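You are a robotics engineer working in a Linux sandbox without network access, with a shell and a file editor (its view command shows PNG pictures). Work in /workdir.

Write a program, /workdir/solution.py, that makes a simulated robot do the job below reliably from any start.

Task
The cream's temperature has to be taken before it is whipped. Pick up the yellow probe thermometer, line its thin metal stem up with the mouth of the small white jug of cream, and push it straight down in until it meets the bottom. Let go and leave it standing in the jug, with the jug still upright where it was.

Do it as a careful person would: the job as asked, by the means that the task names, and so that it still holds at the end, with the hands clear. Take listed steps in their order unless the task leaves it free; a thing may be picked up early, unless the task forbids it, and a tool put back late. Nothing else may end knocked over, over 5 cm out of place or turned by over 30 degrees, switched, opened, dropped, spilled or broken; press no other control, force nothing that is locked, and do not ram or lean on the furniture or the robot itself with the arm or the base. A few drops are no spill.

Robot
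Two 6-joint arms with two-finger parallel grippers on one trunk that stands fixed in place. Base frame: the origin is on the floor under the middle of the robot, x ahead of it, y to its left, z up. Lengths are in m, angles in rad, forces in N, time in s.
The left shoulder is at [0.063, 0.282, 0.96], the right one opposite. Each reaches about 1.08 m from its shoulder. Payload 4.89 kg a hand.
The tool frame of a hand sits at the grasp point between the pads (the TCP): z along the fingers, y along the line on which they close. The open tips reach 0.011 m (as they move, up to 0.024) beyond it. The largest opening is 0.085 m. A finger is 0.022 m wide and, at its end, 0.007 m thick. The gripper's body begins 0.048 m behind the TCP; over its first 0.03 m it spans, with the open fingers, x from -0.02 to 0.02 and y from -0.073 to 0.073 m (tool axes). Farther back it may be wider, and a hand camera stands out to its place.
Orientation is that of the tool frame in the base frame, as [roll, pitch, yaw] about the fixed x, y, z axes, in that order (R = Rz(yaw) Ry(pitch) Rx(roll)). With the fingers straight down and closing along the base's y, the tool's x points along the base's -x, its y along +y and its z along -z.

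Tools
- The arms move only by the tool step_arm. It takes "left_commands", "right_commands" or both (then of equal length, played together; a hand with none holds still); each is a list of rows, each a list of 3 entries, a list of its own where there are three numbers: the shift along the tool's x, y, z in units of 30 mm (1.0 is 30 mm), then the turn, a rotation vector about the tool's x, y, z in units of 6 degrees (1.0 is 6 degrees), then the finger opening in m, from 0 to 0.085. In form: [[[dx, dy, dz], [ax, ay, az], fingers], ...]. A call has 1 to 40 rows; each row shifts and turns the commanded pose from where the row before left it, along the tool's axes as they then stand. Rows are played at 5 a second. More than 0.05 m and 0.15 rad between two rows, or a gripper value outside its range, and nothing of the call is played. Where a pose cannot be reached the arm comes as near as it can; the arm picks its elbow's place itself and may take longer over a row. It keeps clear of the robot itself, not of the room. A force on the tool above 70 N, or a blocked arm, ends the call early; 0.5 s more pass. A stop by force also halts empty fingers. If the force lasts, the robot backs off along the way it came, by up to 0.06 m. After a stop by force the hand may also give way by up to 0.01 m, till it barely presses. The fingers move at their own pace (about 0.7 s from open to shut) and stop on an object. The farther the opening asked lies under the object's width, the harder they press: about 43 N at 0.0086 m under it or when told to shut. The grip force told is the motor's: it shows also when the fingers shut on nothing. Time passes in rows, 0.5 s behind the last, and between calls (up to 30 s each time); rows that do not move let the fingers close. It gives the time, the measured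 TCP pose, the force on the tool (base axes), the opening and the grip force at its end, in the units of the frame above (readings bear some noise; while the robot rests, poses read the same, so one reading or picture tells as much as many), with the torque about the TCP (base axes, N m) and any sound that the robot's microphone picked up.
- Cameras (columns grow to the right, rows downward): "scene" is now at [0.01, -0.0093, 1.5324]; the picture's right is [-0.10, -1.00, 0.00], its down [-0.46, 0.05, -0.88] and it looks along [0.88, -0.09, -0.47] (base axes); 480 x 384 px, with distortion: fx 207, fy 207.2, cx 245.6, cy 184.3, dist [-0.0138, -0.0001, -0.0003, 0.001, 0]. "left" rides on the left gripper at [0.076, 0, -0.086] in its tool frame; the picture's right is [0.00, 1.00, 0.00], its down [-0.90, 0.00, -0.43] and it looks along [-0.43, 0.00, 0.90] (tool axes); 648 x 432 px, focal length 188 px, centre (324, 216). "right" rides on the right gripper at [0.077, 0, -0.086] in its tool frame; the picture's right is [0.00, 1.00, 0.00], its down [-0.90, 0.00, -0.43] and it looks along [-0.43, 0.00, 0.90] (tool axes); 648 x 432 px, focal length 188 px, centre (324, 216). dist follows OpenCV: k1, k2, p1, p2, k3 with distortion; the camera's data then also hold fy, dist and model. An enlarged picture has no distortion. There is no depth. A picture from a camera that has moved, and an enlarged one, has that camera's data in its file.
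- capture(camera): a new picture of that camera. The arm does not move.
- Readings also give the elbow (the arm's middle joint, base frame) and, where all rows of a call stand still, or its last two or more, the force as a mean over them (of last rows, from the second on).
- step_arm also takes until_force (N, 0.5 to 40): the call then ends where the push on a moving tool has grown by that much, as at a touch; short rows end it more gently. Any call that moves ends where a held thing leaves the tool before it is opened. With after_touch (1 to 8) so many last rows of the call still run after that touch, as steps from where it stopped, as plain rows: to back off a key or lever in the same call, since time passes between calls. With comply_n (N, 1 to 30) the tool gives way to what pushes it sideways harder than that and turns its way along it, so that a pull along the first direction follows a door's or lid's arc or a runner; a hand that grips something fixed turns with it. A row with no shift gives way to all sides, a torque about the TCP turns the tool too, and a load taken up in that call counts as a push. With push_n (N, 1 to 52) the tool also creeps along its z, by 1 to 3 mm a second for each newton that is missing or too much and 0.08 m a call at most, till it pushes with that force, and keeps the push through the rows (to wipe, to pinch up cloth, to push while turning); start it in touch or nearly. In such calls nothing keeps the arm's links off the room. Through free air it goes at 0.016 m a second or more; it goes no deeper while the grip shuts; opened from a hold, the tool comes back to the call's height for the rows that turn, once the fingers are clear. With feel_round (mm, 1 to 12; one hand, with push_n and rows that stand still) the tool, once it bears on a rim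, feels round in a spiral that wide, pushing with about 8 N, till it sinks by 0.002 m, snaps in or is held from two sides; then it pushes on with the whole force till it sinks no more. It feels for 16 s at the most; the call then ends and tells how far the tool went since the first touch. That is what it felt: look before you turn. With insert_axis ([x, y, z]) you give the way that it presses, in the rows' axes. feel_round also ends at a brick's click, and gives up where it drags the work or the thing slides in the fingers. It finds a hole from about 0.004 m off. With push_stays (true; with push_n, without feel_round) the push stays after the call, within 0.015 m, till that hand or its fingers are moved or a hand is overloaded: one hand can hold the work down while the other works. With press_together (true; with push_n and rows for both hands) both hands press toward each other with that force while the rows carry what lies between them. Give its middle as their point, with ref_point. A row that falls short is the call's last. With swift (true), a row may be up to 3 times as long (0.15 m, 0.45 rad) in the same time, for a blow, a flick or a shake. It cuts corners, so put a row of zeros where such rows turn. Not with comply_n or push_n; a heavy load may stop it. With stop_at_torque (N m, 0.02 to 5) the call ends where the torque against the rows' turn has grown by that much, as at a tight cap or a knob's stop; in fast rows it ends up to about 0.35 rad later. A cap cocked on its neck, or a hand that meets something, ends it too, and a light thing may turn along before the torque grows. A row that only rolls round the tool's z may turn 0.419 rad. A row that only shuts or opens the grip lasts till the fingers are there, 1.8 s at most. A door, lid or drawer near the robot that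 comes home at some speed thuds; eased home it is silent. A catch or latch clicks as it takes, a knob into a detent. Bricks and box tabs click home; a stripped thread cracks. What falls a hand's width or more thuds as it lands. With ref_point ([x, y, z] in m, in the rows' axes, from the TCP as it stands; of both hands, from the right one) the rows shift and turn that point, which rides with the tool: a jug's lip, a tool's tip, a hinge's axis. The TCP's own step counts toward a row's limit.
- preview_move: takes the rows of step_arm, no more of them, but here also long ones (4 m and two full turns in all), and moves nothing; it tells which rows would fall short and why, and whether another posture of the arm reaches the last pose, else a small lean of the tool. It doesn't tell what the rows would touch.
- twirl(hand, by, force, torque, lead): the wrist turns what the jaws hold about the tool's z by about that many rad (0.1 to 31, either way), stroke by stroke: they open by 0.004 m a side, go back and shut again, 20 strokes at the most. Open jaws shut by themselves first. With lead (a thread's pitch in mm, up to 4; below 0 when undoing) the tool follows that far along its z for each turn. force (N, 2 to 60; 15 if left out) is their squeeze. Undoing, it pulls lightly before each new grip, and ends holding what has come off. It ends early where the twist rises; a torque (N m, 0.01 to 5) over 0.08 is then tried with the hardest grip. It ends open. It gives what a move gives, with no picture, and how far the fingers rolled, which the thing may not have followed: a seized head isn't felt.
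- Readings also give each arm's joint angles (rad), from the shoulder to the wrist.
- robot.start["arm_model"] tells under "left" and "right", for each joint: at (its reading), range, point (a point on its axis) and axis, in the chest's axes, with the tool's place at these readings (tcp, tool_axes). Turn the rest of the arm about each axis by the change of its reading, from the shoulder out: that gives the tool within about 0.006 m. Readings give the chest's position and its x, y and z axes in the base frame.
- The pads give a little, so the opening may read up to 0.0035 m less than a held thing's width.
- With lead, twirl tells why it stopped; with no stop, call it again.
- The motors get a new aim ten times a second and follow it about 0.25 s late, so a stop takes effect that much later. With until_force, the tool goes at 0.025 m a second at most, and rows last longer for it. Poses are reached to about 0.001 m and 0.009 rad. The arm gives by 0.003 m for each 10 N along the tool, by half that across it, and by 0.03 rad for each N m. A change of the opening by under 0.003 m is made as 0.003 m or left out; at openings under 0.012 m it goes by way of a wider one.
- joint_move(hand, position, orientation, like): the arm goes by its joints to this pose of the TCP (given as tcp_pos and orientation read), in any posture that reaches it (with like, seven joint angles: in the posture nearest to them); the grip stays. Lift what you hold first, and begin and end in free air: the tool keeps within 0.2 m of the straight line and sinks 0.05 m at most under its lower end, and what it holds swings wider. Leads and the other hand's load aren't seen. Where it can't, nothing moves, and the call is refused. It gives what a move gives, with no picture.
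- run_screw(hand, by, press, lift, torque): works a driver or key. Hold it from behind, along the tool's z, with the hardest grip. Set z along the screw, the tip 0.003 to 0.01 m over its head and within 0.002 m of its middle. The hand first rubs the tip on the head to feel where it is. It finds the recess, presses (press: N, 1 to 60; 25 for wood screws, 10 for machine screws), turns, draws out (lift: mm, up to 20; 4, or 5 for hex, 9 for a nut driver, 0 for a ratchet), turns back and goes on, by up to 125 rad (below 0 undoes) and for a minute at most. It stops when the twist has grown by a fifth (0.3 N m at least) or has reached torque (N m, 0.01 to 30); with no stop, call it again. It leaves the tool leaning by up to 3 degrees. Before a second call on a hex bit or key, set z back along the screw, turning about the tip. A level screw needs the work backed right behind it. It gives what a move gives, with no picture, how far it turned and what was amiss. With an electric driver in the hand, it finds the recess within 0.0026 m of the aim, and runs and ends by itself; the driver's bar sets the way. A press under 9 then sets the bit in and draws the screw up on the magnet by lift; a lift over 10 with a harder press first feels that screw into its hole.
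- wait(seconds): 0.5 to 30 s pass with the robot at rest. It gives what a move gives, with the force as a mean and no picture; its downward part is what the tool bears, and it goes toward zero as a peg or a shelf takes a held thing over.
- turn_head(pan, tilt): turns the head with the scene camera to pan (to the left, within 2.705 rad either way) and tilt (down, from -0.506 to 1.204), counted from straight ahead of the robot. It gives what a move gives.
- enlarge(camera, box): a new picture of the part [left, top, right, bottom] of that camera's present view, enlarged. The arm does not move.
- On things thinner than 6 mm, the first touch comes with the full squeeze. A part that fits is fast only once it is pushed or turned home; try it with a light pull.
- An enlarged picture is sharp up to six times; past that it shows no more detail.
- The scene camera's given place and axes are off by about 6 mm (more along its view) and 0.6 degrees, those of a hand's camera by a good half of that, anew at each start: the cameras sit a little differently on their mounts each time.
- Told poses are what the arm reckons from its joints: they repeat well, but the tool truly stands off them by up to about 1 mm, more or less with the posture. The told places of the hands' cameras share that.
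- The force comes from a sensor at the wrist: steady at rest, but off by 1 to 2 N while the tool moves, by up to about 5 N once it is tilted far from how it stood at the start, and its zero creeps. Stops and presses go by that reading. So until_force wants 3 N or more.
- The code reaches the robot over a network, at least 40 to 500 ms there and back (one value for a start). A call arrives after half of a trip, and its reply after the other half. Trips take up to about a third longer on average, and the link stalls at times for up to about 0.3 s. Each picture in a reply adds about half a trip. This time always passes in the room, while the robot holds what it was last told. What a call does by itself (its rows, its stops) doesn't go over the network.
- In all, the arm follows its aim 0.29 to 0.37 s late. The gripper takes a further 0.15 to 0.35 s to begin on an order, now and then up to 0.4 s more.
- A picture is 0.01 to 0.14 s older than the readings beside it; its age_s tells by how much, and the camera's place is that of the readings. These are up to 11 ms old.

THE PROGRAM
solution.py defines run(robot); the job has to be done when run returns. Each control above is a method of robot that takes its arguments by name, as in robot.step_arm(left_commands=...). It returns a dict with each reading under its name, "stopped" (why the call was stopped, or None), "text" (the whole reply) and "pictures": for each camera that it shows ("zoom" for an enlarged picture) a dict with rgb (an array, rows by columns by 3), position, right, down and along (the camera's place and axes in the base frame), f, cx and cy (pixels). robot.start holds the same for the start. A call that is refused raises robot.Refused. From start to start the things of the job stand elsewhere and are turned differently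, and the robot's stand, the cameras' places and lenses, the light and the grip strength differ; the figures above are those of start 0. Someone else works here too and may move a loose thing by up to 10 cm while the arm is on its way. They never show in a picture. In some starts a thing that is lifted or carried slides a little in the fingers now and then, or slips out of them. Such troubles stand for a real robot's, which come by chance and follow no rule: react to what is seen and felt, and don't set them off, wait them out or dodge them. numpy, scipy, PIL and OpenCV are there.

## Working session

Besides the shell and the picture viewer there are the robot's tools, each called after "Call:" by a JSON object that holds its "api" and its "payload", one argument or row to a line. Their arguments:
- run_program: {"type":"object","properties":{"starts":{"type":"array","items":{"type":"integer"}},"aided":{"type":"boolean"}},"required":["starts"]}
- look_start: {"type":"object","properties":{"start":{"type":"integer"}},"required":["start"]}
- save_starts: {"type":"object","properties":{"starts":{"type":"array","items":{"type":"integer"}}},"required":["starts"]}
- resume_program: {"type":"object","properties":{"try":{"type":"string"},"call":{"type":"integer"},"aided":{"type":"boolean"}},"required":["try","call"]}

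Start 0 reads:
time: 0.0
left_tcp_pos: [0.4768, 0.2961, 1.1895]
left_orientation: [-3.14, 0.0, -3.142]
left_contact_force: [0.0, 0.0, 0.0]
left_wrist_torque: [0.0, 0.0, 0.0]
left_opening: 0.0851
left_grip_force: 0.1
left_joint angles: [-0.024, -0.176, 0.0, 1.611, 1.435, 1.569, -0.024]
left_elbow: [-0.0139, 0.4111, 1.3781]
right_tcp_pos: [0.6213, -0.2423, 1.1314]
right_orientation: [-3.142, 0.0, 3.14]
right_contact_force: [0.0, 0.0, 0.0]
right_wrist_torque: [0.0, 0.0, 0.0]
right_opening: 0.0851
right_grip_force: 0.0
right_joint angles: [0.077, 0.194, 0.0, 1.388, 1.58, 1.571, 0.079]
right_elbow: [0.1412, -0.407, 1.377]
chest position: [-0.0, -0.0, 0.9599]
chest axes: [[1.0, -0.0002, 0.0], [0.0002, 1.0, 0.0], [0.0, 0.0, 1.0]]
head pan, tilt: [-0.098, 0.485]
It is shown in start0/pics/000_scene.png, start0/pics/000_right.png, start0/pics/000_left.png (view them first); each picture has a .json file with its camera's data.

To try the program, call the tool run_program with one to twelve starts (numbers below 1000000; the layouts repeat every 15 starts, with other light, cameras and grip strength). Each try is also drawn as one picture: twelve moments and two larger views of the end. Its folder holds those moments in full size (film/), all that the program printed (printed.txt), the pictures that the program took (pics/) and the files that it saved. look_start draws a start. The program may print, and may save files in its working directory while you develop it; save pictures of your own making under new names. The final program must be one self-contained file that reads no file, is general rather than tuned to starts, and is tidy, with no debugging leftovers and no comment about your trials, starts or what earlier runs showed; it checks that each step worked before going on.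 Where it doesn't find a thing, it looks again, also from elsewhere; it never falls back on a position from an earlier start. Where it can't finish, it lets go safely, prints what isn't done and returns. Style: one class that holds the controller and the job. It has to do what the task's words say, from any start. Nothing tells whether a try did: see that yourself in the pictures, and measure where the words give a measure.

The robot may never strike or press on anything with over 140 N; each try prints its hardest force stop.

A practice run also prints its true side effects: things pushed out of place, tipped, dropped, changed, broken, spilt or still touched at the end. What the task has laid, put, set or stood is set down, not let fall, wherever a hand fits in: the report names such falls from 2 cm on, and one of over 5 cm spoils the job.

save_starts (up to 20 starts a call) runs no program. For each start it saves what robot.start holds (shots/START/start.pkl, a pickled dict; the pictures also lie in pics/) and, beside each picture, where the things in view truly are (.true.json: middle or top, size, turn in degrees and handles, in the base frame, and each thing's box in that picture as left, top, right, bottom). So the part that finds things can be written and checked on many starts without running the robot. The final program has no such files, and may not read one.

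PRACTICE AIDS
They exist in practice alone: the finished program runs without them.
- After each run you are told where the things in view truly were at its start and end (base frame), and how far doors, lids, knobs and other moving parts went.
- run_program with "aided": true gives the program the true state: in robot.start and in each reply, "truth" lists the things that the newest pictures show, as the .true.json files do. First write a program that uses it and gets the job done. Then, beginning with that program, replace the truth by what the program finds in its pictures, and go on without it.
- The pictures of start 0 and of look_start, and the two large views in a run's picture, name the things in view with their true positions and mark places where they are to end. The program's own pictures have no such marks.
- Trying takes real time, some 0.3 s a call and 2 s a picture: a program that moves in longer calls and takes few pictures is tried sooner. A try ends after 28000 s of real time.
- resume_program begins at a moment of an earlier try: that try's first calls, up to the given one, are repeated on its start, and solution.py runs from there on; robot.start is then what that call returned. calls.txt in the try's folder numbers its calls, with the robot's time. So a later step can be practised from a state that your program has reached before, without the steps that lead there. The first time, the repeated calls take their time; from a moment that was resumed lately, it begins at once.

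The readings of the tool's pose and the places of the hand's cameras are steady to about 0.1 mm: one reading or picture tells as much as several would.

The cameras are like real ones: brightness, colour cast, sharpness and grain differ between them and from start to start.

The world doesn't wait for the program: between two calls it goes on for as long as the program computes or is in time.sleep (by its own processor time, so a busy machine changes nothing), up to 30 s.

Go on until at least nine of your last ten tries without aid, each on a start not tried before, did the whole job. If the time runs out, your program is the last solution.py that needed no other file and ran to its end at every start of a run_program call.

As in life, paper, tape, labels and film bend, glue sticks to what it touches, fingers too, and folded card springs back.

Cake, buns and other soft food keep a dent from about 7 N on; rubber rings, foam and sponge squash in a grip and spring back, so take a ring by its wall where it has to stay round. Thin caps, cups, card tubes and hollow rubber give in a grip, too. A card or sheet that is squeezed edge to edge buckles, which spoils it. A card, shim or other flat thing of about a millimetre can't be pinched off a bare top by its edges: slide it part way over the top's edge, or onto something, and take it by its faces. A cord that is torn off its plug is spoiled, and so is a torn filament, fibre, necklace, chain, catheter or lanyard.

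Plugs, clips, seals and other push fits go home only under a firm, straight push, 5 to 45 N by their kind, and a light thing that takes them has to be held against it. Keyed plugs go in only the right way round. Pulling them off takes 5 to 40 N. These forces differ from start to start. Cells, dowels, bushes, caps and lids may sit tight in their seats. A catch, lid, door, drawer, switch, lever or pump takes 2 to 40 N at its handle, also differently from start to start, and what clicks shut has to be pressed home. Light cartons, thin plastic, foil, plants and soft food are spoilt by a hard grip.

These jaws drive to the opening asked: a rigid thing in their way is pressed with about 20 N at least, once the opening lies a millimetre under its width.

```bash
cd /workdir; ls -laR . | head -50; for f in start0/pics/*.json; do echo $f; cat $f; echo; done
```

```text
.:
total 16
drwxr-xr-x  4 agent agent 4096 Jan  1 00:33 .
drwxr-xr-x 22 root  root  4096 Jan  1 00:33 ..
drwxr-xr-x  2 agent agent 4096 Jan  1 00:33 pics
drwxr-xr-x  3 agent agent 4096 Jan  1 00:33 start0

./pics:
total 8
drwxr-xr-x 2 agent agent 4096 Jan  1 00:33 .
drwxr-xr-x 4 agent agent 4096 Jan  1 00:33 ..

./start0:
total 12
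drwxr-xr-x 3 agent agent 4096 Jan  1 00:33 .
drwxr-xr-x 4 agent agent 4096 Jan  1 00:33 ..
drwxr-xr-x 2 agent agent 4096 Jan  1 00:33 pics

./start0/pics:
total 996
drwxr-xr-x 2 agent agent   4096 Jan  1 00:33 .
drwxr-xr-x 3 agent agent   4096 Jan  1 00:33 ..
-rw-r--r-- 1 agent agent    197 Jan  1  1970 000_left.json
-rw-r--r-- 1 agent agent 377704 Jan  1  1970 000_left.png
-rw-r--r-- 1 agent agent    197 Jan  1  1970 000_right.json
-rw-r--r-- 1 agent agent 370303 Jan  1  1970 000_right.png
-rw-r--r-- 1 agent agent    276 Jan  1  1970 000_scene.json
-rw-r--r-- 1 agent agent 244843 Jan  1  1970 000_scene.png
start0/pics/000_left.json
{"position": [0.4003, 0.2965, 1.2756], "right": [-0.0009, 1.0, -0.0007], "down": [0.9029, 0.0011, 0.4301], "along": [0.4301, -0.0003, -0.9029], "f": 187.8, "cx": 324.0, "cy": 216.0, "age_s": 0.054}
start0/pics/000_right.json
{"position": [0.5452, -0.2425, 1.2175], "right": [0.0011, 1.0, 0.0001], "down": [0.9026, -0.0011, 0.4305], "along": [0.4305, -0.0004, -0.9026], "f": 187.8, "cx": 324.0, "cy": 216.0, "age_s": 0.042}
start0/pics/000_scene.json
{"position": [0.01, -0.0093, 1.5324], "right": [-0.0973, -0.9953, 0.0], "down": [-0.4642, 0.0454, -0.8846], "along": [0.8804, -0.0861, -0.4664], "f": 207.0, "cx": 245.6, "cy": 184.3, "fy": 207.2, "dist": [-0.0138, -0.0001, -0.0003, 0.001, 0], "model": "radial", "age_s": 0.03}
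```

View /workdir/start0/pics/000_scene.png

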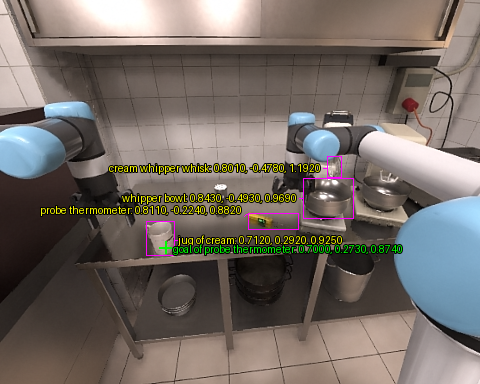

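View /workdir/start0/pics/000_right.png

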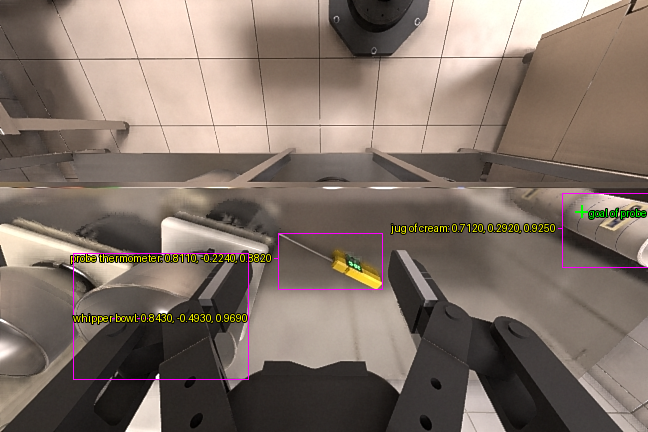

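View /workdir/start0/pics/000_left.png

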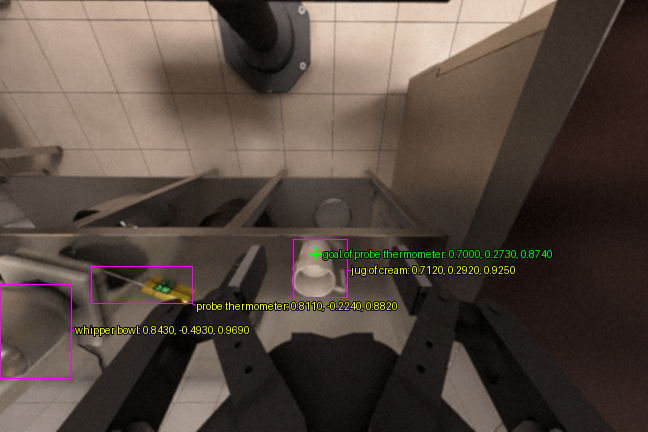

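Call:
{"api": "save_starts", "payload": {
  "starts": [0,1,2,3,4,5,6,7,8,9,10,11,12,13,14]
}}

```text
shots/0: start.pkl, pics/000_scene.true.json, pics/000_right.true.json, pics/000_left.true.json
shots/1: start.pkl, pics/000_scene.true.json, pics/000_right.true.json, pics/000_left.true.json
shots/2: start.pkl, pics/000_scene.true.json, pics/000_right.true.json, pics/000_left.true.json
shots/3: start.pkl, pics/000_scene.true.json, pics/000_right.true.json, pics/000_left.true.json
shots/4: start.pkl, pics/000_scene.true.json, pics/000_right.true.json, pics/000_left.true.json
shots/5: start.pkl, pics/000_scene.true.json, pics/000_right.true.json, pics/000_left.true.json
shots/6: start.pkl, pics/000_scene.true.json, pics/000_right.true.json, pics/000_left.true.json
shots/7: start.pkl, pics/000_scene.true.json, pics/000_right.true.json, pics/000_left.true.json
shots/8: start.pkl, pics/000_scene.true.json, pics/000_right.true.json, pics/000_left.true.json
shots/9: start.pkl, pics/000_scene.true.json, pics/000_right.true.json, pics/000_left.true.json
shots/10: start.pkl, pics/000_scene.true.json, pics/000_right.true.json, pics/000_left.true.json
shots/11: start.pkl, pics/000_scene.true.json, pics/000_right.true.json, pics/000_left.true.json
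shots/12: start.pkl, pics/000_scene.true.json, pics/000_right.true.json, pics/000_left.true.json
shots/13: start.pkl, pics/000_scene.true.json, pics/000_right.true.json, pics/000_left.true.json
shots/14: start.pkl, pics/000_scene.true.json, pics/000_right.true.json, pics/000_left.true.json
```

```bash
cd /workdir; ls shots/0 shots/0/pics; cat shots/0/pics/*.true.json; python3 -c "
import pickle
s=pickle.load(open('shots/0/start.pkl','rb'))
for k,v in s.items():
    if k=='pictures':
        for c,p in v.items(): print(c,{a:(b.shape if hasattr(b,'shape') and a=='rgb' else b) for a,b in p.items()})
    else: print(k,v)
"; nproc; python3 -c "import cv2,scipy,numpy;print(cv2.__version__,scipy.__version__,numpy.__version__)"
```

```text
shots/0:
pics
start.pkl

shots/0/pics:
000_left.json
000_left.png
000_left.true.json
000_right.json
000_right.png
000_right.true.json
000_scene.json
000_scene.png
000_scene.true.json
{"time_s": 0.0, "things": [{"name": "probe thermometer", "centre": [0.811, -0.224, 0.882], "size": [0.26, 0.024, 0.024], "yaw": -122.0, "tilt": 0, "foot_top_z": [0.87, 0.894], "box": [91, 266, 192, 303]}, {"name": "cream jug", "top": [0.7, 0.273, 0.874], "size": [0.054, 0.054], "yaw": -122.0}, {"name": "cream whipper whisk", "centre": [0.801, -0.478, 1.192], "moves": "turns", "axis": [0.77, -0.28, 0.57], "pivot": [0.869, -0.503, 1.243], "now": 0.0, "shut_open": [0.0, 360.0]}, {"name": "jug of cream", "centre": [0.712, 0.292, 0.925], "size": [0.136, 0.09, 0.11], "yaw": -122.0, "tilt": 0, "foot_top_z": [0.87, 0.98], "handles": [[0.744, 0.343, 0.93]], "box": [293, 239, 347, 297]}, {"name": "whipper bowl", "centre": [0.843, -0.493, 0.969], "size": [0.23, 0.23, 0.135], "yaw": -90.0, "tilt": 0, "foot_top_z": [0.902, 1.037], "box": [0, 284, 71, 378]}]}{"time_s": 0.0, "things":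 [{"name": "probe thermometer", "centre": [0.811, -0.224, 0.882], "size": [0.26, 0.024, 0.024], "yaw": -122.0, "tilt": 0, "foot_top_z": [0.87, 0.894], "box": [278, 233, 382, 289]}, {"name": "cream jug", "top": [0.7, 0.273, 0.874], "size": [0.054, 0.054], "yaw": -122.0}, {"name": "cream whipper whisk", "centre": [0.801, -0.478, 1.192], "moves": "turns", "axis": [0.77, -0.28, 0.57], "pivot": [0.869, -0.503, 1.243], "now": 0.0, "shut_open": [0.0, 360.0]}, {"name": "jug of cream", "centre": [0.712, 0.292, 0.925], "size": [0.136, 0.09, 0.11], "yaw": -122.0, "tilt": 0, "foot_top_z": [0.87, 0.98], "handles": [[0.744, 0.343, 0.93]], "box": [562, 193, 648, 267]}, {"name": "whipper bowl", "centre": [0.843, -0.493, 0.969], "size": [0.23, 0.23, 0.135], "yaw": -90.0, "tilt": 0, "foot_top_z": [0.902, 1.037], "box": [73, 253, 248, 379]}]}{"time_s": 0.0, "things": [{"name": "probe thermometer", "centre": [0.811, -0.224, 0.882], "size": [0.26, 0.024, 0.024], "yaw": -122.0, "tilt": 0, "foot_top_z": [0.87, 0.894], "box": [248, 213, 298, 229]}, {"name": "cream jug", "top": [0.7, 0.273, 0.874], "size": [0.054, 0.054], "yaw": -122.0}, {"name": "cream whipper whisk", "centre": [0.801, -0.478, 1.192], "moves": "turns", "axis": [0.77, -0.28, 0.57], "pivot": [0.869, -0.503, 1.243], "now": 0.0, "shut_open": [0.0, 360.0], "box": [327, 156, 341, 177]}, {"name": "jug of cream", "centre": [0.712, 0.292, 0.925], "size": [0.136, 0.09, 0.11], "yaw": -122.0, "tilt": 0, "foot_top_z": [0.87, 0.98], "handles": [[0.744, 0.343, 0.93]], "box": [146, 221, 174, 255]}, {"name": "whipper bowl", "centre": [0.843, -0.493, 0.969], "size": [0.23, 0.23, 0.135], "yaw": -90.0, "tilt": 0, "foot_top_z": [0.902, 1.037], "box": [303, 178, 353, 218]}]}stopped None
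text time: 0.0
left_tcp_pos: [0.4768, 0.2961, 1.1895]
left_orientation: [-3.14, 0.0, -3.142]
left_contact_force: [0.0, 0.0, 0.0]
left_wrist_torque: [0.0, 0.0, 0.0]
left_opening: 0.0851
left_grip_force: 0.1
left_joint angles: [-0.024, -0.176, 0.0, 1.611, 1.435, 1.569, -0.024]
left_elbow: [-0.0139, 0.4111, 1.3781]
right_tcp_pos: [0.6213, -0.2423, 1.1314]
right_orientation: [-3.142, 0.0, 3.14]
right_contact_force: [0.0, 0.0, 0.0]
right_wrist_torque: [0.0, 0.0, 0.0]
right_opening: 0.0851
right_grip_force: 0.0
right_joint angles: [0.077, 0.194, 0.0, 1.388, 1.58, 1.571, 0.079]
right_elbow: [0.1412, -0.407, 1.377]
chest position: [-0.0, -0.0, 0.9599]
chest axes: [[1.0, -0.0002, 0.0], [0.0002, 1.0, 0.0], [0.0, 0.0, 1.0]]
head pan, tilt: [-0.098, 0.485]
time 0.0
left_tcp_pos [0.4768, 0.2961, 1.1895]
left_orientation [-3.14, 0.0, -3.142]
left_contact_force [0.0, 0.0, 0.0]
left_wrist_torque [0.0, 0.0, 0.0]
left_opening 0.0851
left_grip_force 0.1
left_joint angles [-0.024, -0.176, 0.0, 1.611, 1.435, 1.569, -0.024]
left_elbow [-0.0139, 0.4111, 1.3781]
right_tcp_pos [0.6213, -0.2423, 1.1314]
right_orientation [-3.142, 0.0, 3.14]
right_contact_force [0.0, 0.0, 0.0]
right_wrist_torque [0.0, 0.0, 0.0]
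right_opening 0.0851
right_grip_force 0.0
right_joint angles [0.077, 0.194, 0.0, 1.388, 1.58, 1.571, 0.079]
right_elbow [0.1412, -0.407, 1.377]
chest position [-0.0, -0.0, 0.9599]
chest axes [[1.0, -0.0002, 0.0], [0.0002, 1.0, 0.0], [0.0, 0.0, 1.0]]
head pan, tilt [-0.098, 0.485]
scene {'position': array([ 0.01  , -0.0093,  1.5324]), 'right': array([-0.0973, -0.9953,  0.    ]), 'down': array([-0.4642,  0.0454, -0.8846]), 'along': array([ 0.8804, -0.0861, -0.4664]), 'f': 207.0, 'cx': 245.6, 'cy': 184.3, 'fy': 207.2, 'dist': array([-0.0138, -0.0001, -0.0003,  0.001 ,  0.    ]), 'model': 'radial', 'age_s': 0.03, 'rgb': (384, 480, 3)}
right {'position': array([ 0.5452, -0.2425,  1.2175]), 'right': array([1.1e-03, 1.0e+00, 1.0e-04]), 'down': array([ 0.9026, -0.0011,  0.4305]), 'along': array([ 4.305e-01, -4.000e-04, -9.026e-01]), 'f': 187.8, 'cx': 324.0, 'cy': 216.0, 'age_s': 0.042, 'rgb': (432, 648, 3)}
left {'position': array([0.4003, 0.2965, 1.2756]), 'right': array([-9.e-04,  1.e+00, -7.e-04]), 'down': array([0.9029, 0.0011, 0.4301]), 'along': array([ 4.301e-01, -3.000e-04, -9.029e-01]), 'f': 187.8, 'cx': 324.0, 'cy': 216.0, 'age_s': 0.054, 'rgb': (432, 648, 3)}
arm_model {'left': {'at': [-0.02513, -0.1768, 0.0, 1.61129, 1.43414, 1.5694, -0.02426], 'range': [[-2.96706, 2.96706], [-1.65806, 1.95477], [0.0, 0.0], [0.03491, 2.86234], [-1.15192, 4.76475], [-2.96706, 2.96706], [-3.05433, 3.05433]], 'point': [[0.06, 0.42, 0.0], [0.0635, 0.282, 0.0], [0.0635, 0.282, 0.0], [-0.0146, 0.4111, 0.4184], [0.3737, 0.4209, 0.4717], [0.3768, 0.2939, 0.4717], [0.4768, 0.2963, 0.3716]], 'axis': [[0.0, 0.0, -1.0], [-0.0251, 0.9997, 0.0], [0.0, 0.0, 0.0], [-0.0251, 0.9997, 0.0], [0.0251, -0.9997, 0.0], [0.9997, 0.0251, -0.0002], [0.0002, 0.0013, 1.0]], 'slides': [False, False, False, False,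 False, False, False], 'tcp': [0.4768, 0.2961, 0.2296], 'tool_axes': [[-1.0, -0.0008, 0.0002], [-0.0008, 1.0, -0.0013], [-0.0002, -0.0013, -1.0]]}, 'right': {'at': [0.07697, 0.19286, 0.0, 1.38701, 1.57987, 1.57097, 0.07802], 'range': [[-2.96706, 2.96706], [-1.65806, 1.95477], [0.0, 0.0], [0.03491, 2.86234], [-1.15192, 4.76475], [-2.96706, 2.96706], [-3.05433, 3.05433]], 'point': [[0.06, -0.42, 0.0], [0.0494, -0.2824, 0.0], [0.0494, -0.2824, 0.0], [0.1407, -0.4068, 0.4171], [0.5315, -0.3766, 0.4135], [0.5218, -0.25, 0.4135], [0.6215, -0.2423, 0.3135]], 'axis': [[0.0, 0.0, 1.0], [-0.0768, 0.997, 0.0], [0.0, 0.0, 0.0], [-0.0768, 0.997, 0.0], [0.0768, -0.997, 0.0], [-0.997, -0.0768, 0.0001], [-0.0001, -0.0002, -1.0]], 'slides': [False, False, False, False, False, False, False], 'tcp': [0.6215, -0.2424, 0.1715], 'tool_axes': [[-1.0, 0.001, 0.0001], [0.001, 1.0, -0.0002], [-0.0001, -0.0002, -1.0]]}}
2
4.12.0 1.16.1 2.3.5
```

```bash
cd /workdir; cat > summ.py <<'E'
import pickle,json,sys,numpy as np,cv2
ims=[]
for i in range(15):
    s=pickle.load(open(f'shots/{i}/start.pkl','rb'))
    t={}
    for c in ['scene','left','right']:
        for th in json.load(open(f'shots/{i}/pics/000_{c}.true.json'))['things']: t[th['name']]=th
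    print(i,'L',s['left_tcp_pos'],s['left_orientation'],'R',s['right_tcp_pos'],s['right_orientation'],s['head pan, tilt'],s['chest position'])
    for n,th in t.items():
        print('    ',n,{k:v for k,v in th.items() if k not in('name','box','moves','axis','pivot','now','shut_open')})
    ims.append(s['pictures']['scene']['rgb'])
for k in range(0,15,6):
    a=ims[k:k+6]
    while len(a)<6:a.append(np.zeros_like(a[0]))
    cv2.imwrite(f'm{k}.png',np.vstack([np.hstack(a[:3]),np.hstack(a[3:])])[:,:,::-1])
E
python3 summ.py
```

```text
0 L [0.4768, 0.2961, 1.1895] [-3.14, 0.0, -3.142] R [0.6213, -0.2423, 1.1314] [-3.142, 0.0, 3.14] [-0.098, 0.485] [-0.0, -0.0, 0.9599]
     probe thermometer {'centre': [0.811, -0.224, 0.882], 'size': [0.26, 0.024, 0.024], 'yaw': -122.0, 'tilt': 0, 'foot_top_z': [0.87, 0.894]}
     cream jug {'top': [0.7, 0.273, 0.874], 'size': [0.054, 0.054], 'yaw': -122.0}
     cream whipper whisk {'centre': [0.801, -0.478, 1.192]}
     jug of cream {'centre': [0.712, 0.292, 0.925], 'size': [0.136, 0.09, 0.11], 'yaw': -122.0, 'tilt': 0, 'foot_top_z': [0.87, 0.98], 'handles': [[0.744, 0.343, 0.93]]}
     whipper bowl {'centre': [0.843, -0.493, 0.969], 'size': [0.23, 0.23, 0.135], 'yaw': -90.0, 'tilt': 0, 'foot_top_z': [0.902, 1.037]}
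1 L [0.5471, 0.3409, 1.092] [3.142, 0.002, -3.142] R [0.6194, -0.2508, 1.0935] [3.14, -0.002, 3.14] [0.237, 0.648] [-0.0001, 0.0, 0.9602]
     probe thermometer {'centre': [0.902, 0.005, 0.882], 'size': [0.26, 0.024, 0.024], 'yaw': 175.0, 'tilt': 0, 'foot_top_z': [0.87, 0.894]}
     cream jug {'top': [0.801, 0.14, 0.874], 'size': [0.054, 0.054], 'yaw': 137.0}
     jug of cream {'centre': [0.818, 0.124, 0.925], 'size': [0.136, 0.09, 0.11], 'yaw': 137.0, 'tilt': 0, 'foot_top_z': [0.87, 0.98], 'handles': [[0.861, 0.083, 0.93]]}
     whipper bowl {'centre': [0.893, -0.493, 0.969], 'size': [0.23, 0.23, 0.135], 'yaw': -90.0, 'tilt': 0, 'foot_top_z': [0.902, 1.037]}
2 L [0.4593, 0.3212, 1.1683] [-3.141, 0.001, -3.142] R [0.5362, -0.1643, 1.1111] [3.14, 0.002, 3.141] [-0.093, 0.824] [0.0, 0.0001, 0.9599]
     probe thermometer {'centre': [0.761, -0.113, 0.882], 'size': [0.26, 0.024, 0.024], 'yaw': -125.0, 'tilt': 0, 'foot_top_z': [0.87, 0.894]}
     cream jug {'top': [0.704, 0.249, 0.874], 'size': [0.054, 0.054], 'yaw': 147.0}
     jug of cream {'centre': [0.723, 0.236, 0.925], 'size': [0.136, 0.09, 0.11], 'yaw': 147.0, 'tilt': 0, 'foot_top_z': [0.87, 0.98], 'handles': [[0.773, 0.203, 0.93]]}
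     sugar dredger {'centre': [0.908, -0.15, 0.917], 'size': [0.072, 0.072, 0.095], 'yaw': -90.0, 'tilt': 0, 'foot_top_z': [0.87, 0.965]}
     cream whipper whisk {'centre': [0.751, -0.528, 1.192]}
3 L [0.579, 0.3434, 1.1277] [3.141, 0.0, -3.141] R [0.5201, -0.2087, 1.1826] [3.142, 0.0, -3.142] [0.131, 0.48] [-0.0, -0.0, 0.9602]
     probe thermometer {'centre': [0.755, -0.072, 0.882], 'size': [0.26, 0.024, 0.024], 'yaw': -86.0, 'tilt': 0, 'foot_top_z': [0.87, 0.894]}
     jug of cream {'centre': [0.872, 0.147, 0.925], 'size': [0.136, 0.09, 0.11], 'yaw': -107.0, 'tilt': 0, 'foot_top_z': [0.87, 0.98], 'handles': [[0.889, 0.204, 0.93]]}
4 L [0.6552, 0.3511, 1.0998] [3.141, 0.0, -3.141] R [0.4539, -0.1392, 1.1916] [-3.141, -0.002, 3.141] [0.182, 0.456] [-0.0001, 0.0001, 0.96]
     probe thermometer {'centre': [0.857, 0.043, 0.882], 'size': [0.26, 0.024, 0.024], 'yaw': 108.0, 'tilt': 0, 'foot_top_z': [0.87, 0.894]}
     cream jug {'top': [0.799, 0.291, 0.874], 'size': [0.054, 0.054], 'yaw': 28.0}
     jug of cream {'centre': [0.779, 0.28, 0.925], 'size': [0.136, 0.09, 0.11], 'yaw': 28.0, 'tilt': 0, 'foot_top_z': [0.87, 0.98], 'handles': [[0.726, 0.252, 0.93]]}
5 L [0.5689, 0.2393, 1.1779] [3.141, 0.0, -3.142] R [0.5064, -0.2395, 1.0932] [3.14, 0.0, 3.14] [-0.035, 0.656] [-0.0001, -0.0, 0.9599]
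     probe thermometer {'centre': [0.945, -0.091, 0.882], 'size': [0.26, 0.024, 0.024], 'yaw': -63.0, 'tilt': 0, 'foot_top_z': [0.87, 0.894]}
     jug of cream {'centre': [0.756, 0.008, 0.925], 'size': [0.136, 0.09, 0.11], 'yaw': -131.0, 'tilt': 0, 'foot_top_z': [0.87, 0.98], 'handles': [[0.796, 0.053, 0.93]]}
6 L [0.59, 0.3502, 1.1022] [-3.141, 0.0, -3.141] R [0.5213, -0.2066, 1.0949] [3.14, 0.002, 3.14] [0.113, 0.56] [-0.0, 0.0001, 0.9603]
     probe thermometer {'centre': [0.935, -0.229, 0.882], 'size': [0.26, 0.024, 0.024], 'yaw': -57.0, 'tilt': 0, 'foot_top_z': [0.87, 0.894]}
     cream jug {'top': [0.786, 0.258, 0.874], 'size': [0.054, 0.054], 'yaw': -134.0}
     jug of cream {'centre': [0.802, 0.274, 0.925], 'size': [0.136, 0.09, 0.11], 'yaw': -134.0, 'tilt': 0, 'foot_top_z': [0.87, 0.98], 'handles': [[0.843, 0.318, 0.93]]}
     cream whipper whisk {'centre': [0.851, -0.478, 1.192]}
7 L [0.5937, 0.4641, 1.1472] [3.141, 0.0, -3.141] R [0.5585, -0.0473, 1.0943] [3.14, 0.0, 3.14] [0.428, 0.827] [0.0, -0.0001, 0.9601]
     probe thermometer {'centre': [0.79, 0.155, 0.882], 'size': [0.26, 0.024, 0.024], 'yaw': -115.0, 'tilt': 0, 'foot_top_z': [0.87, 0.894]}
     cream jug {'top': [0.966, 0.21, 0.874], 'size': [0.054, 0.054], 'yaw': -52.0}
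8 L [0.4791, 0.43, 1.1061] [3.141, 0.0, 3.142] R [0.4691, -0.0724, 1.1942] [-3.142, 0.0, -3.142] [0.175, 0.798] [-0.0001, -0.0001, 0.9603]
     probe thermometer {'centre': [0.788, 0.184, 0.882], 'size': [0.26, 0.024, 0.024], 'yaw': 132.0, 'tilt': 0, 'foot_top_z': [0.87, 0.894]}
     cream jug {'top': [0.958, 0.396, 0.874], 'size': [0.054, 0.054], 'yaw': -26.0}
9 L [0.5339, 0.1709, 1.1791] [3.141, 0.002, 3.142] R [0.504, -0.2454, 1.1704] [3.141, 0.002, -3.142] [-0.026, 0.445] [-0.0, 0.0001, 0.9602]
     probe thermometer {'centre': [0.857, -0.195, 0.882], 'size': [0.26, 0.024, 0.024], 'yaw': -40.0, 'tilt': 0, 'foot_top_z': [0.87, 0.894]}
     cream jug {'top': [0.773, 0.039, 0.874], 'size': [0.054, 0.054], 'yaw': 93.0}
     cream whipper whisk {'centre': [0.801, -0.428, 1.192]}
     jug of cream {'centre': [0.774, 0.016, 0.925], 'size': [0.136, 0.09, 0.11], 'yaw': 93.0, 'tilt': 0, 'foot_top_z': [0.87, 0.98], 'handles': [[0.777, -0.044, 0.93]]}
     whipper bowl {'centre': [0.843, -0.443, 0.969], 'size': [0.23, 0.23, 0.135], 'yaw': -90.0, 'tilt': 0, 'foot_top_z': [0.902, 1.037]}
10 L [0.5157, 0.2201, 1.0905] [3.142, -0.002, 3.142] R [0.6049, -0.3203, 1.1069] [-3.141, -0.002, 3.14] [-0.188, 0.848] [-0.0001, -0.0, 0.9598]
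     probe thermometer {'centre': [0.772, -0.211, 0.882], 'size': [0.26, 0.024, 0.024], 'yaw': -14.0, 'tilt': 0, 'foot_top_z': [0.87, 0.894]}
     cream jug {'top': [0.867, 0.072, 0.874], 'size': [0.054, 0.054], 'yaw': 152.0}
     cream whipper whisk {'centre': [0.801, -0.478, 1.192]}
     whipper bowl {'centre': [0.843, -0.493, 0.969], 'size': [0.23, 0.23, 0.135], 'yaw': -90.0, 'tilt': 0, 'foot_top_z': [0.902, 1.037]}
     jug of cream {'centre': [0.887, 0.061, 0.925], 'size': [0.136, 0.09, 0.11], 'yaw': 152.0, 'tilt': 0, 'foot_top_z': [0.87, 0.98], 'handles': [[0.94, 0.033, 0.93]]}
     cream whipper {'centre': [0.895, -0.512, 0.987], 'size': [0.21, 0.33, 0.235], 'yaw': -110.0, 'tilt': 0, 'foot_top_z': [0.87, 1.105]}
     cream whipper head {'centre': [0.972, -0.54, 1.239], 'handles': [[0.875, -0.505, 1.39]]}
11 L [0.6117, 0.3305, 1.1263] [3.138, -0.002, 3.136] R [0.5415, -0.1463, 1.1476] [-3.141, 0.002, -3.142] [-0.215, 0.513] [-0.0, -0.0001, 0.9602]
     probe thermometer {'centre': [0.837, -0.09, 0.882], 'size': [0.26, 0.024, 0.024], 'yaw': -144.0, 'tilt': 0, 'foot_top_z': [0.87, 0.894]}
     cream jug {'top': [1.013, 0.143, 0.874], 'size': [0.054, 0.054], 'yaw': -121.0}
     cream whipper whisk {'centre': [0.801, -0.428, 1.192]}
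12 L [0.5384, 0.1535, 1.1363] [-3.14, 0.0, 3.136] R [0.4834, -0.2832, 1.1364] [3.14, 0.0, 3.142] [-0.026, 0.461] [-0.0001, 0.0, 0.9599]
     probe thermometer {'centre': [0.851, -0.276, 0.882], 'size': [0.26, 0.024, 0.024], 'yaw': 158.0, 'tilt': 0, 'foot_top_z': [0.87, 0.894]}
     cream jug {'top': [0.86, 0.163, 0.874], 'size': [0.054, 0.054], 'yaw': -139.0}
     jug of cream {'centre': [0.877, 0.178, 0.925], 'size': [0.136, 0.09, 0.11], 'yaw': -139.0, 'tilt': 0, 'foot_top_z': [0.87, 0.98], 'handles': [[0.923, 0.217, 0.93]]}
     whipper bowl {'centre': [0.843, -0.493, 0.969], 'size': [0.23, 0.23, 0.135], 'yaw': -90.0, 'tilt': 0, 'foot_top_z': [0.902, 1.037]}
13 L [0.6097, 0.2642, 1.0933] [3.141, 0.0, 3.141] R [0.5366, -0.1636, 1.1462] [-3.141, 0.002, 3.142] [-0.073, 0.534] [0.0001, 0.0001, 0.9601]
     probe thermometer {'centre': [0.864, -0.105, 0.882], 'size': [0.26, 0.024, 0.024], 'yaw': -14.0, 'tilt': 0, 'foot_top_z': [0.87, 0.894]}
     cream jug {'top': [1.04, 0.272, 0.874], 'size': [0.054, 0.054], 'yaw': 144.0}
     cream whipper whisk {'centre': [0.801, -0.478, 1.192]}
14 L [0.5275, 0.2794, 1.0882] [-3.142, 0.0, -3.142] R [0.6474, -0.302, 1.1005] [-3.141, -0.002, -3.141] [-0.038, 0.794] [0.0001, 0.0, 0.9602]
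     probe thermometer {'centre': [0.84, -0.276, 0.882], 'size': [0.26, 0.024, 0.024], 'yaw': 17.0, 'tilt': 0, 'foot_top_z': [0.87, 0.894]}
     cream jug {'top': [1.091, 0.298, 0.874], 'size': [0.054, 0.054], 'yaw': 161.0}
     cream whipper whisk {'centre': [0.851, -0.478, 1.192]}
     whipper bowl {'centre': [0.893, -0.493, 0.969], 'size': [0.23, 0.23, 0.135], 'yaw': -90.0, 'tilt': 0, 'foot_top_z': [0.902, 1.037]}
     cream whipper {'centre': [0.945, -0.512, 0.987], 'size': [0.21, 0.33, 0.235], 'yaw': -110.0, 'tilt': 0, 'foot_top_z': [0.87, 1.105]}
```

View /workdir/m0.png

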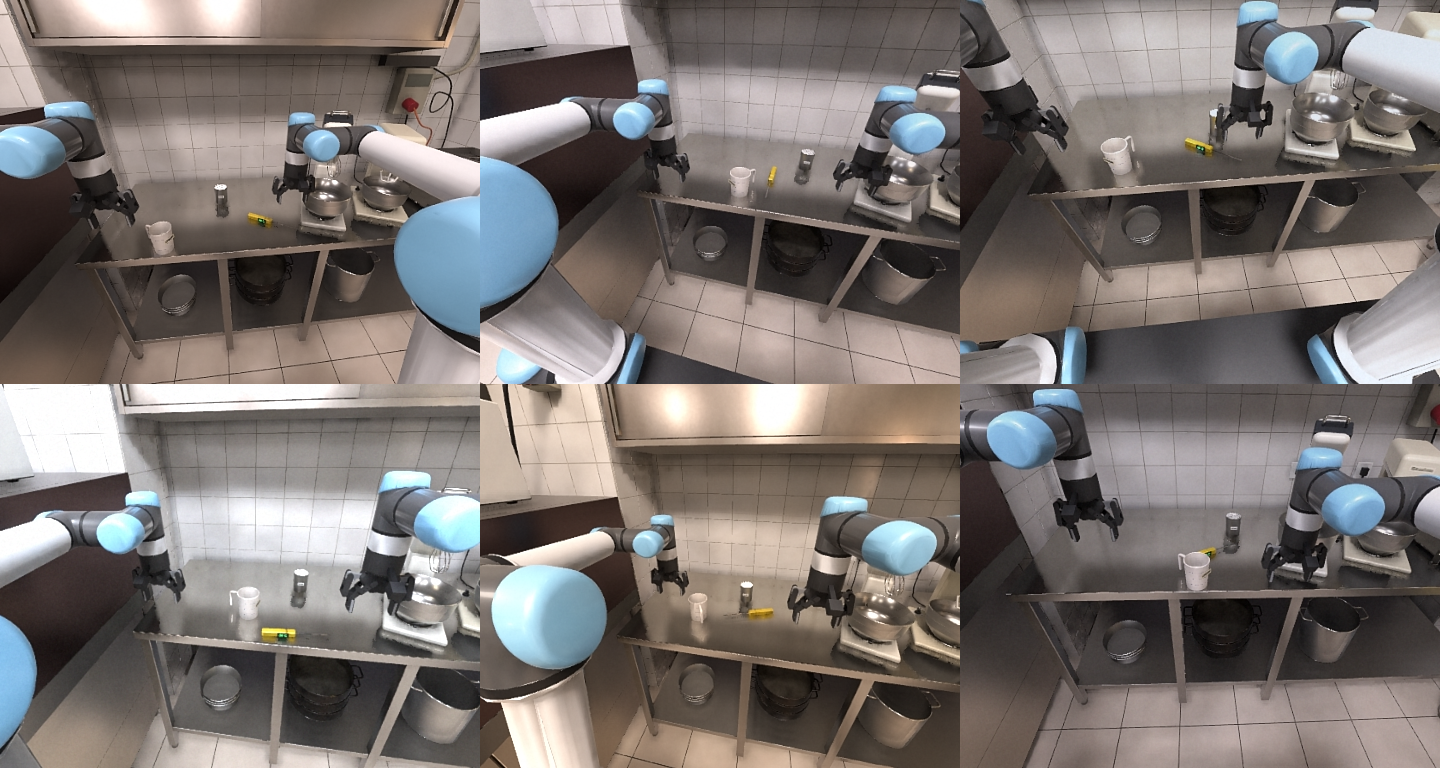

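View /workdir/m6.png

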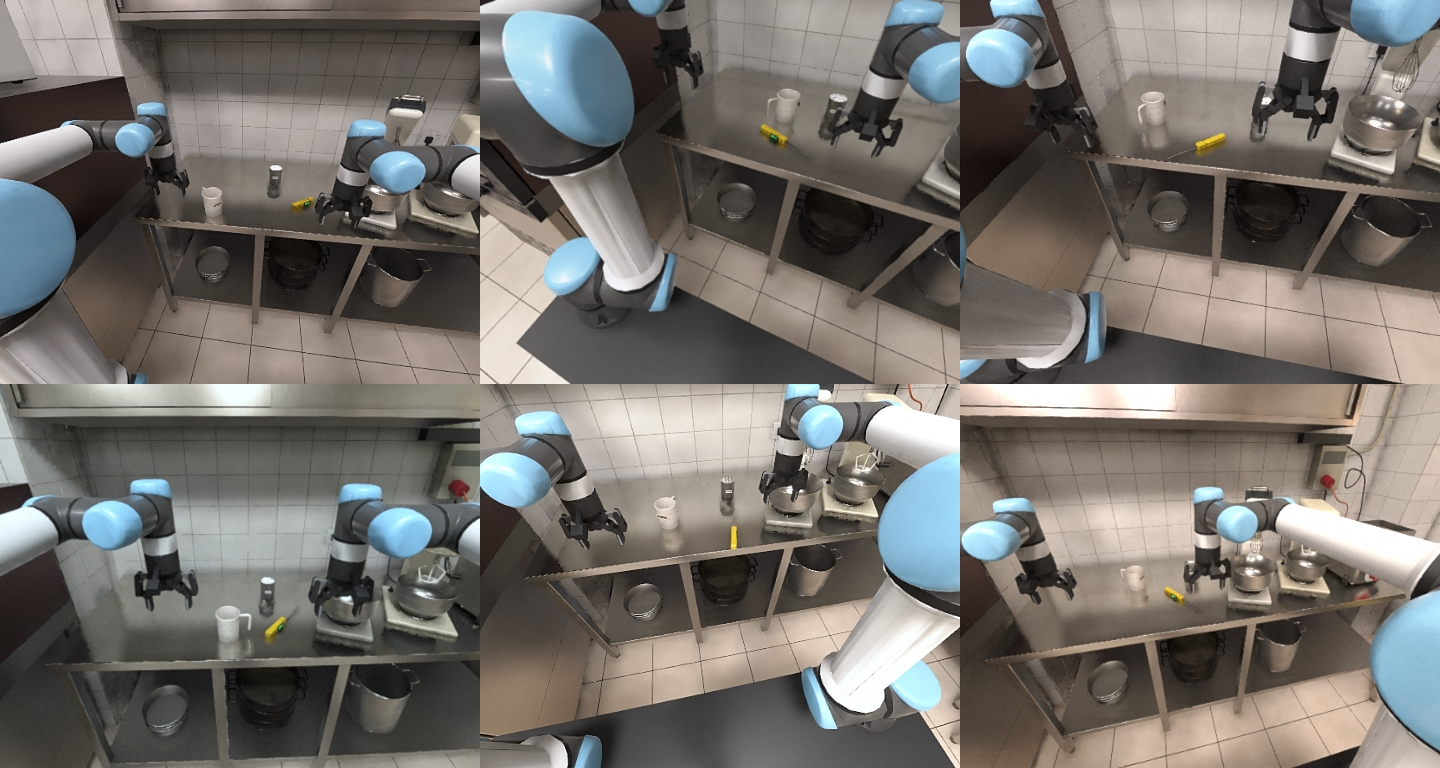

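View /workdir/m12.png

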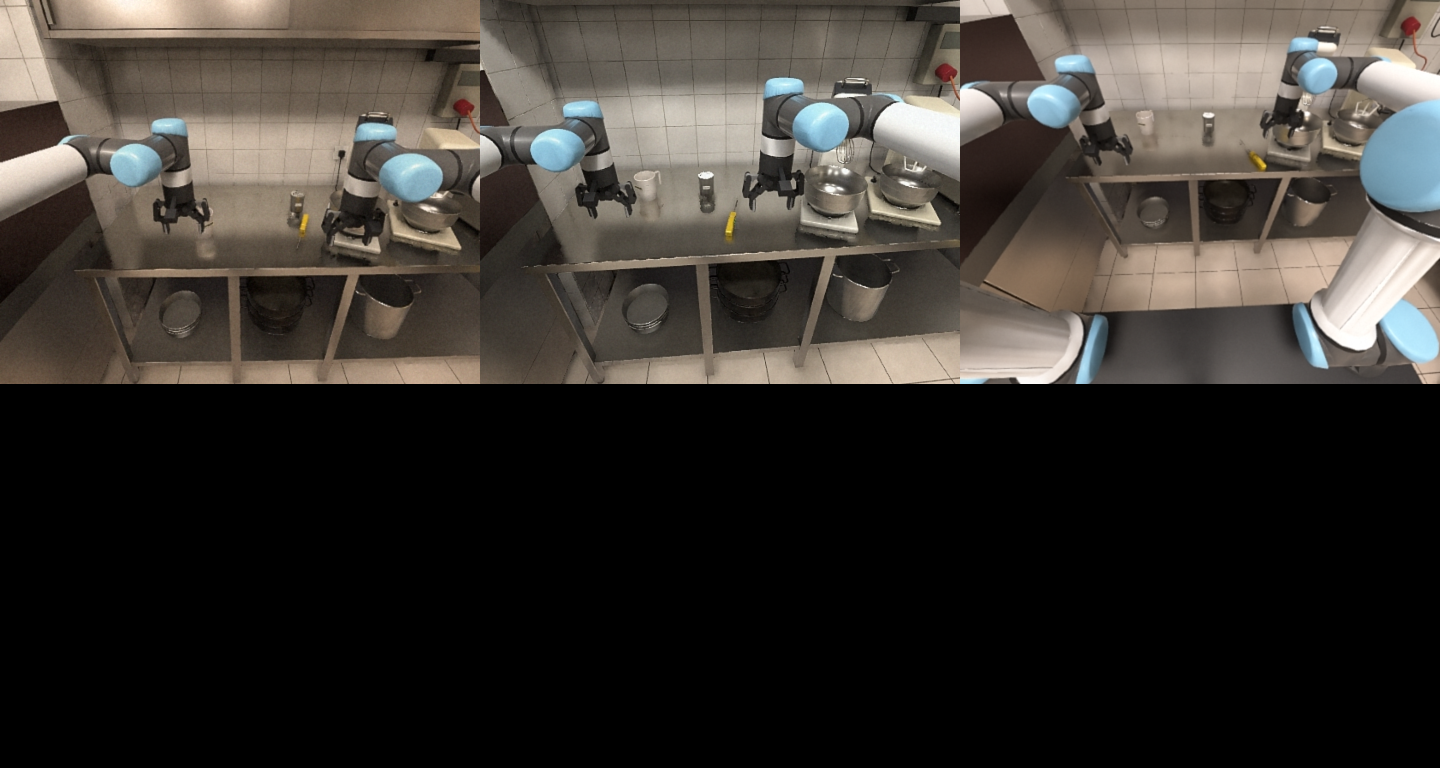

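```bash
cd /workdir; cat > solution.py <<'E'
import numpy as np, pickle
from scipy.spatial.transform import Rotation as Rot
def pose(r,h): return np.array(r[h+'_tcp_pos']), Rot.from_euler('xyz',r[h+'_orientation']).as_matrix()
def rows(p0,R0,p1,R1,g):
    rv=Rot.from_matrix(R0.T@R1).as_rotvec()
    n=int(max(1,np.ceil(np.linalg.norm(p1-p0)/0.03),np.ceil(np.linalg.norm(rv)/0.1)))
    out=[];R=R0
    for i in range(n):
        out.append([list(R.T@(p1-p0)/n/0.03),list(rv/n/np.radians(6)),g]);R=R@Rot.from_rotvec(rv/n).as_matrix()
    return out
def proj(c,p):
    d=np.array(p)-c['position'];z=d@c['along']
    return c['cx']+c['f']*(d@c['right'])/z,c['cy']+c['f']*(d@c['down'])/z
def run(robot):
    s=robot.start
    T={t['name']:t for t in s['truth']} if isinstance(s['truth'],list) else s['truth']
    print(s['truth'])
    th=np.array(T['probe thermometer']['centre']);jug=np.array(T['cream jug']['top'])
    c=s['pictures']['scene']
    for p in (th,jug+[0,0,.05]):
        u,v=proj(c,p)
        r=robot.enlarge(camera='scene',box=[int(u-40),int(v-32),int(u+40),int(v+32)])
        print(r['text'],{k:(v if k!='rgb' else v.shape) for k,v in r['pictures']['zoom'].items()})
    yaw=np.radians(T['probe thermometer']['yaw']);d=np.array([np.cos(yaw),np.sin(yaw),0])
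    p0,R0=pose(s,'right')
    r=robot.step_arm(right_commands=rows(p0,R0,th-d*.07+[-.03,0,.13],R0,.085))
    print(r['text'],r['pictures'].keys(),r.keys())
    r=robot.capture(camera='right');print(r['text'])
    u,v=proj(r['pictures']['right'],th-d*.04)
    r=robot.enlarge(camera='right',box=[int(u-120),int(v-80),int(u+120),int(v+80)])
    p0,R0=pose(s,'left')
    r=robot.step_arm(left_commands=rows(p0,R0,jug+[0.04,0,.2],R0,.085))
    print(r['text'])
    r=robot.capture(camera='left')
    u,v=proj(r['pictures']['left'],jug+[0,0,.08])
    r=robot.enlarge(camera='left',box=[int(u-120),int(v-80),int(u+120),int(v+80)])
    print(robot.preview_move(left_commands=[[[-20,0,0],[0,0,0],.085]])['text'])
    print(robot.turn_head(pan=0.0,tilt=0.55)['text'])
    print(robot.wait(seconds=0.5)['text'])
E
```

```text
(no output)
```

Call:
{"api": "run_program", "payload": {
  "starts": [0],
  "aided": true
}}

```text
start 0: the program ran to its end; ended at 9 s after 11 calls; force stops 0; side effects: none; picture: runs/002_start0/film.png
truly, at the start (base frame, m): probe thermometer middle [0.811, -0.224, 0.882], turned -122.0 degrees; cream jug top [0.7, 0.273, 0.874], turned -122.0 degrees; cream whipper whisk middle [0.801, -0.478, 1.192], turned to 0.0 degrees (shut 0.0, open 360.0); jug of cream middle [0.712, 0.292, 0.925], turned -122.0 degrees; whipper bowl middle [0.843, -0.493, 0.969], turned -90.0 degrees
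truly, at the end (base frame, m): probe thermometer middle [0.811, -0.224, 0.882], turned -122.0 degrees; cream jug top [0.7, 0.273, 0.874], turned -122.0 degrees; jug of cream middle [0.712, 0.292, 0.925], turned -122.0 degrees; sugar dredger middle [1.05, 0.027, 0.917], turned -90.0 degrees; whipper bowl middle [0.843, -0.493, 0.969], turned -90.0 degrees; cream whipper whisk middle [0.801, -0.478, 1.192], turned to 0.0 degrees (shut 0.0, open 360.0); cream whipper middle [0.895, -0.512, 0.987], turned -110.0 degrees
truly, parts that move: cream whipper whisk turns from 0 (shut) to 360 (open) degrees: 0 at the start, 0 to 0 on the way, 0 at the end
, -0.002, -3.142]
left_contact_force: [0.0, -0.3, 0.4]
left_wrist_torque: [0.02, 0.01, 0.01]
left_opening: 0.0851
left_grip_force: 0.0
left_joint angles: [0.019, 0.468, 0.0, 1.162, 1.628, 1.569, 0.019]
left_elbow: [0.2519, 0.4091, 1.3391]
right_tcp_pos: [0.8185, -0.1645, 1.0117]
right_orientation: [-3.142, 0.0, 3.14]
right_contact_force: [0.3, -0.3, -0.7]
right_wrist_torque: [0.06, 0.06, -0.01]
right_opening: 0.0851
right_grip_force: 0.0
right_joint angles: [0.157, 0.775, 0.0, 0.82, 1.595, 1.571, 0.159]
right_elbow: [0.3531, -0.3671, 1.264]
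left joints allow a turn about the tool's z of: [2.967, -2.967]
chest position: [-0.0, -0.0, 0.9599]
chest axes: [[1.0, -0.0001, 0.0001], [0.0001, 1.0, 0.0001], [-0.0001, -0.0001, 1.0]]
head pan, tilt: [-0.098, 0.485]
left hand would fall short: row 1 (row 1: joint 3 at its end (1 is at the shoulder); short by 0.445 m and 0.0 rad; no clear posture reaches the last pose from here)
time: 7.5
left_tcp_pos: [0.7397, 0.2733, 1.0734]
left_orientation: [-3.14, 0.0, -3.142]
left_contact_force: [-0.3, -0.5, 0.3]
left_wrist_torque: [0.05, -0.04, 0.0]
left_opening: 0.0851
left_grip_force: 0.1
left_joint angles: [0.017, 0.466, 0.0, 1.166, 1.632, 1.569, 0.019]
left_elbow: [0.251, 0.41, 1.3399]
right_tcp_pos: [0.8186, -0.1644, 1.0116]
right_orientation: [-3.142, 0.0, 3.14]
right_contact_force: [0.4, -0.7, -0.8]
right_wrist_torque: [0.12, 0.06, -0.01]
right_opening: 0.0851
right_grip_force: 0.1
right_joint angles: [0.157, 0.775, 0.0, 0.82, 1.595, 1.571, 0.159]
right_elbow: [0.3531, -0.3671, 1.264]
chest position: [-0.0, -0.0, 0.9599]
chest axes: [[1.0, 0.0, 0.0], [0.0, 1.0, 0.0], [0.0, 0.0, 1.0]]
head pan, tilt: [0.002, 0.548]
time: 8.6
left_tcp_pos: [0.7397, 0.2733, 1.0734]
left_orientation: [-3.14, 0.0, -3.142]
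left_contact_force: [-0.2, -0.5, 0.4]
left_mean force: [-0.24, -0.4, 0.25]
left_wrist_torque: [0.07, -0.02, 0.0]
left_opening: 0.0851
left_grip_force: 0.0
left_joint angles: [0.017, 0.466, 0.0, 1.166, 1.632, 1.569, 0.019]
left_elbow: [0.251, 0.41, 1.3399]
right_tcp_pos: [0.8186, -0.1644, 1.0116]
right_orientation: [-3.142, 0.0, 3.14]
right_contact_force: [0.4, -0.4, -0.5]
right_mean force: [0.39, -0.49, -0.59]
right_wrist_torque: [0.06, 0.07, -0.02]
right_opening: 0.0851
right_grip_force: 0.1
right_joint angles: [0.157, 0.775, 0.0, 0.82, 1.595, 1.571, 0.159]
right_elbow: [0.3531, -0.3671, 1.264]
chest position: [-0.0, -0.0, 0.9599]
chest axes: [[1.0, 0.0, 0.0], [0.0, 1.0, 0.0], [0.0, 0.0, 1.0]]
head pan, tilt: [0.002, 0.548]
```

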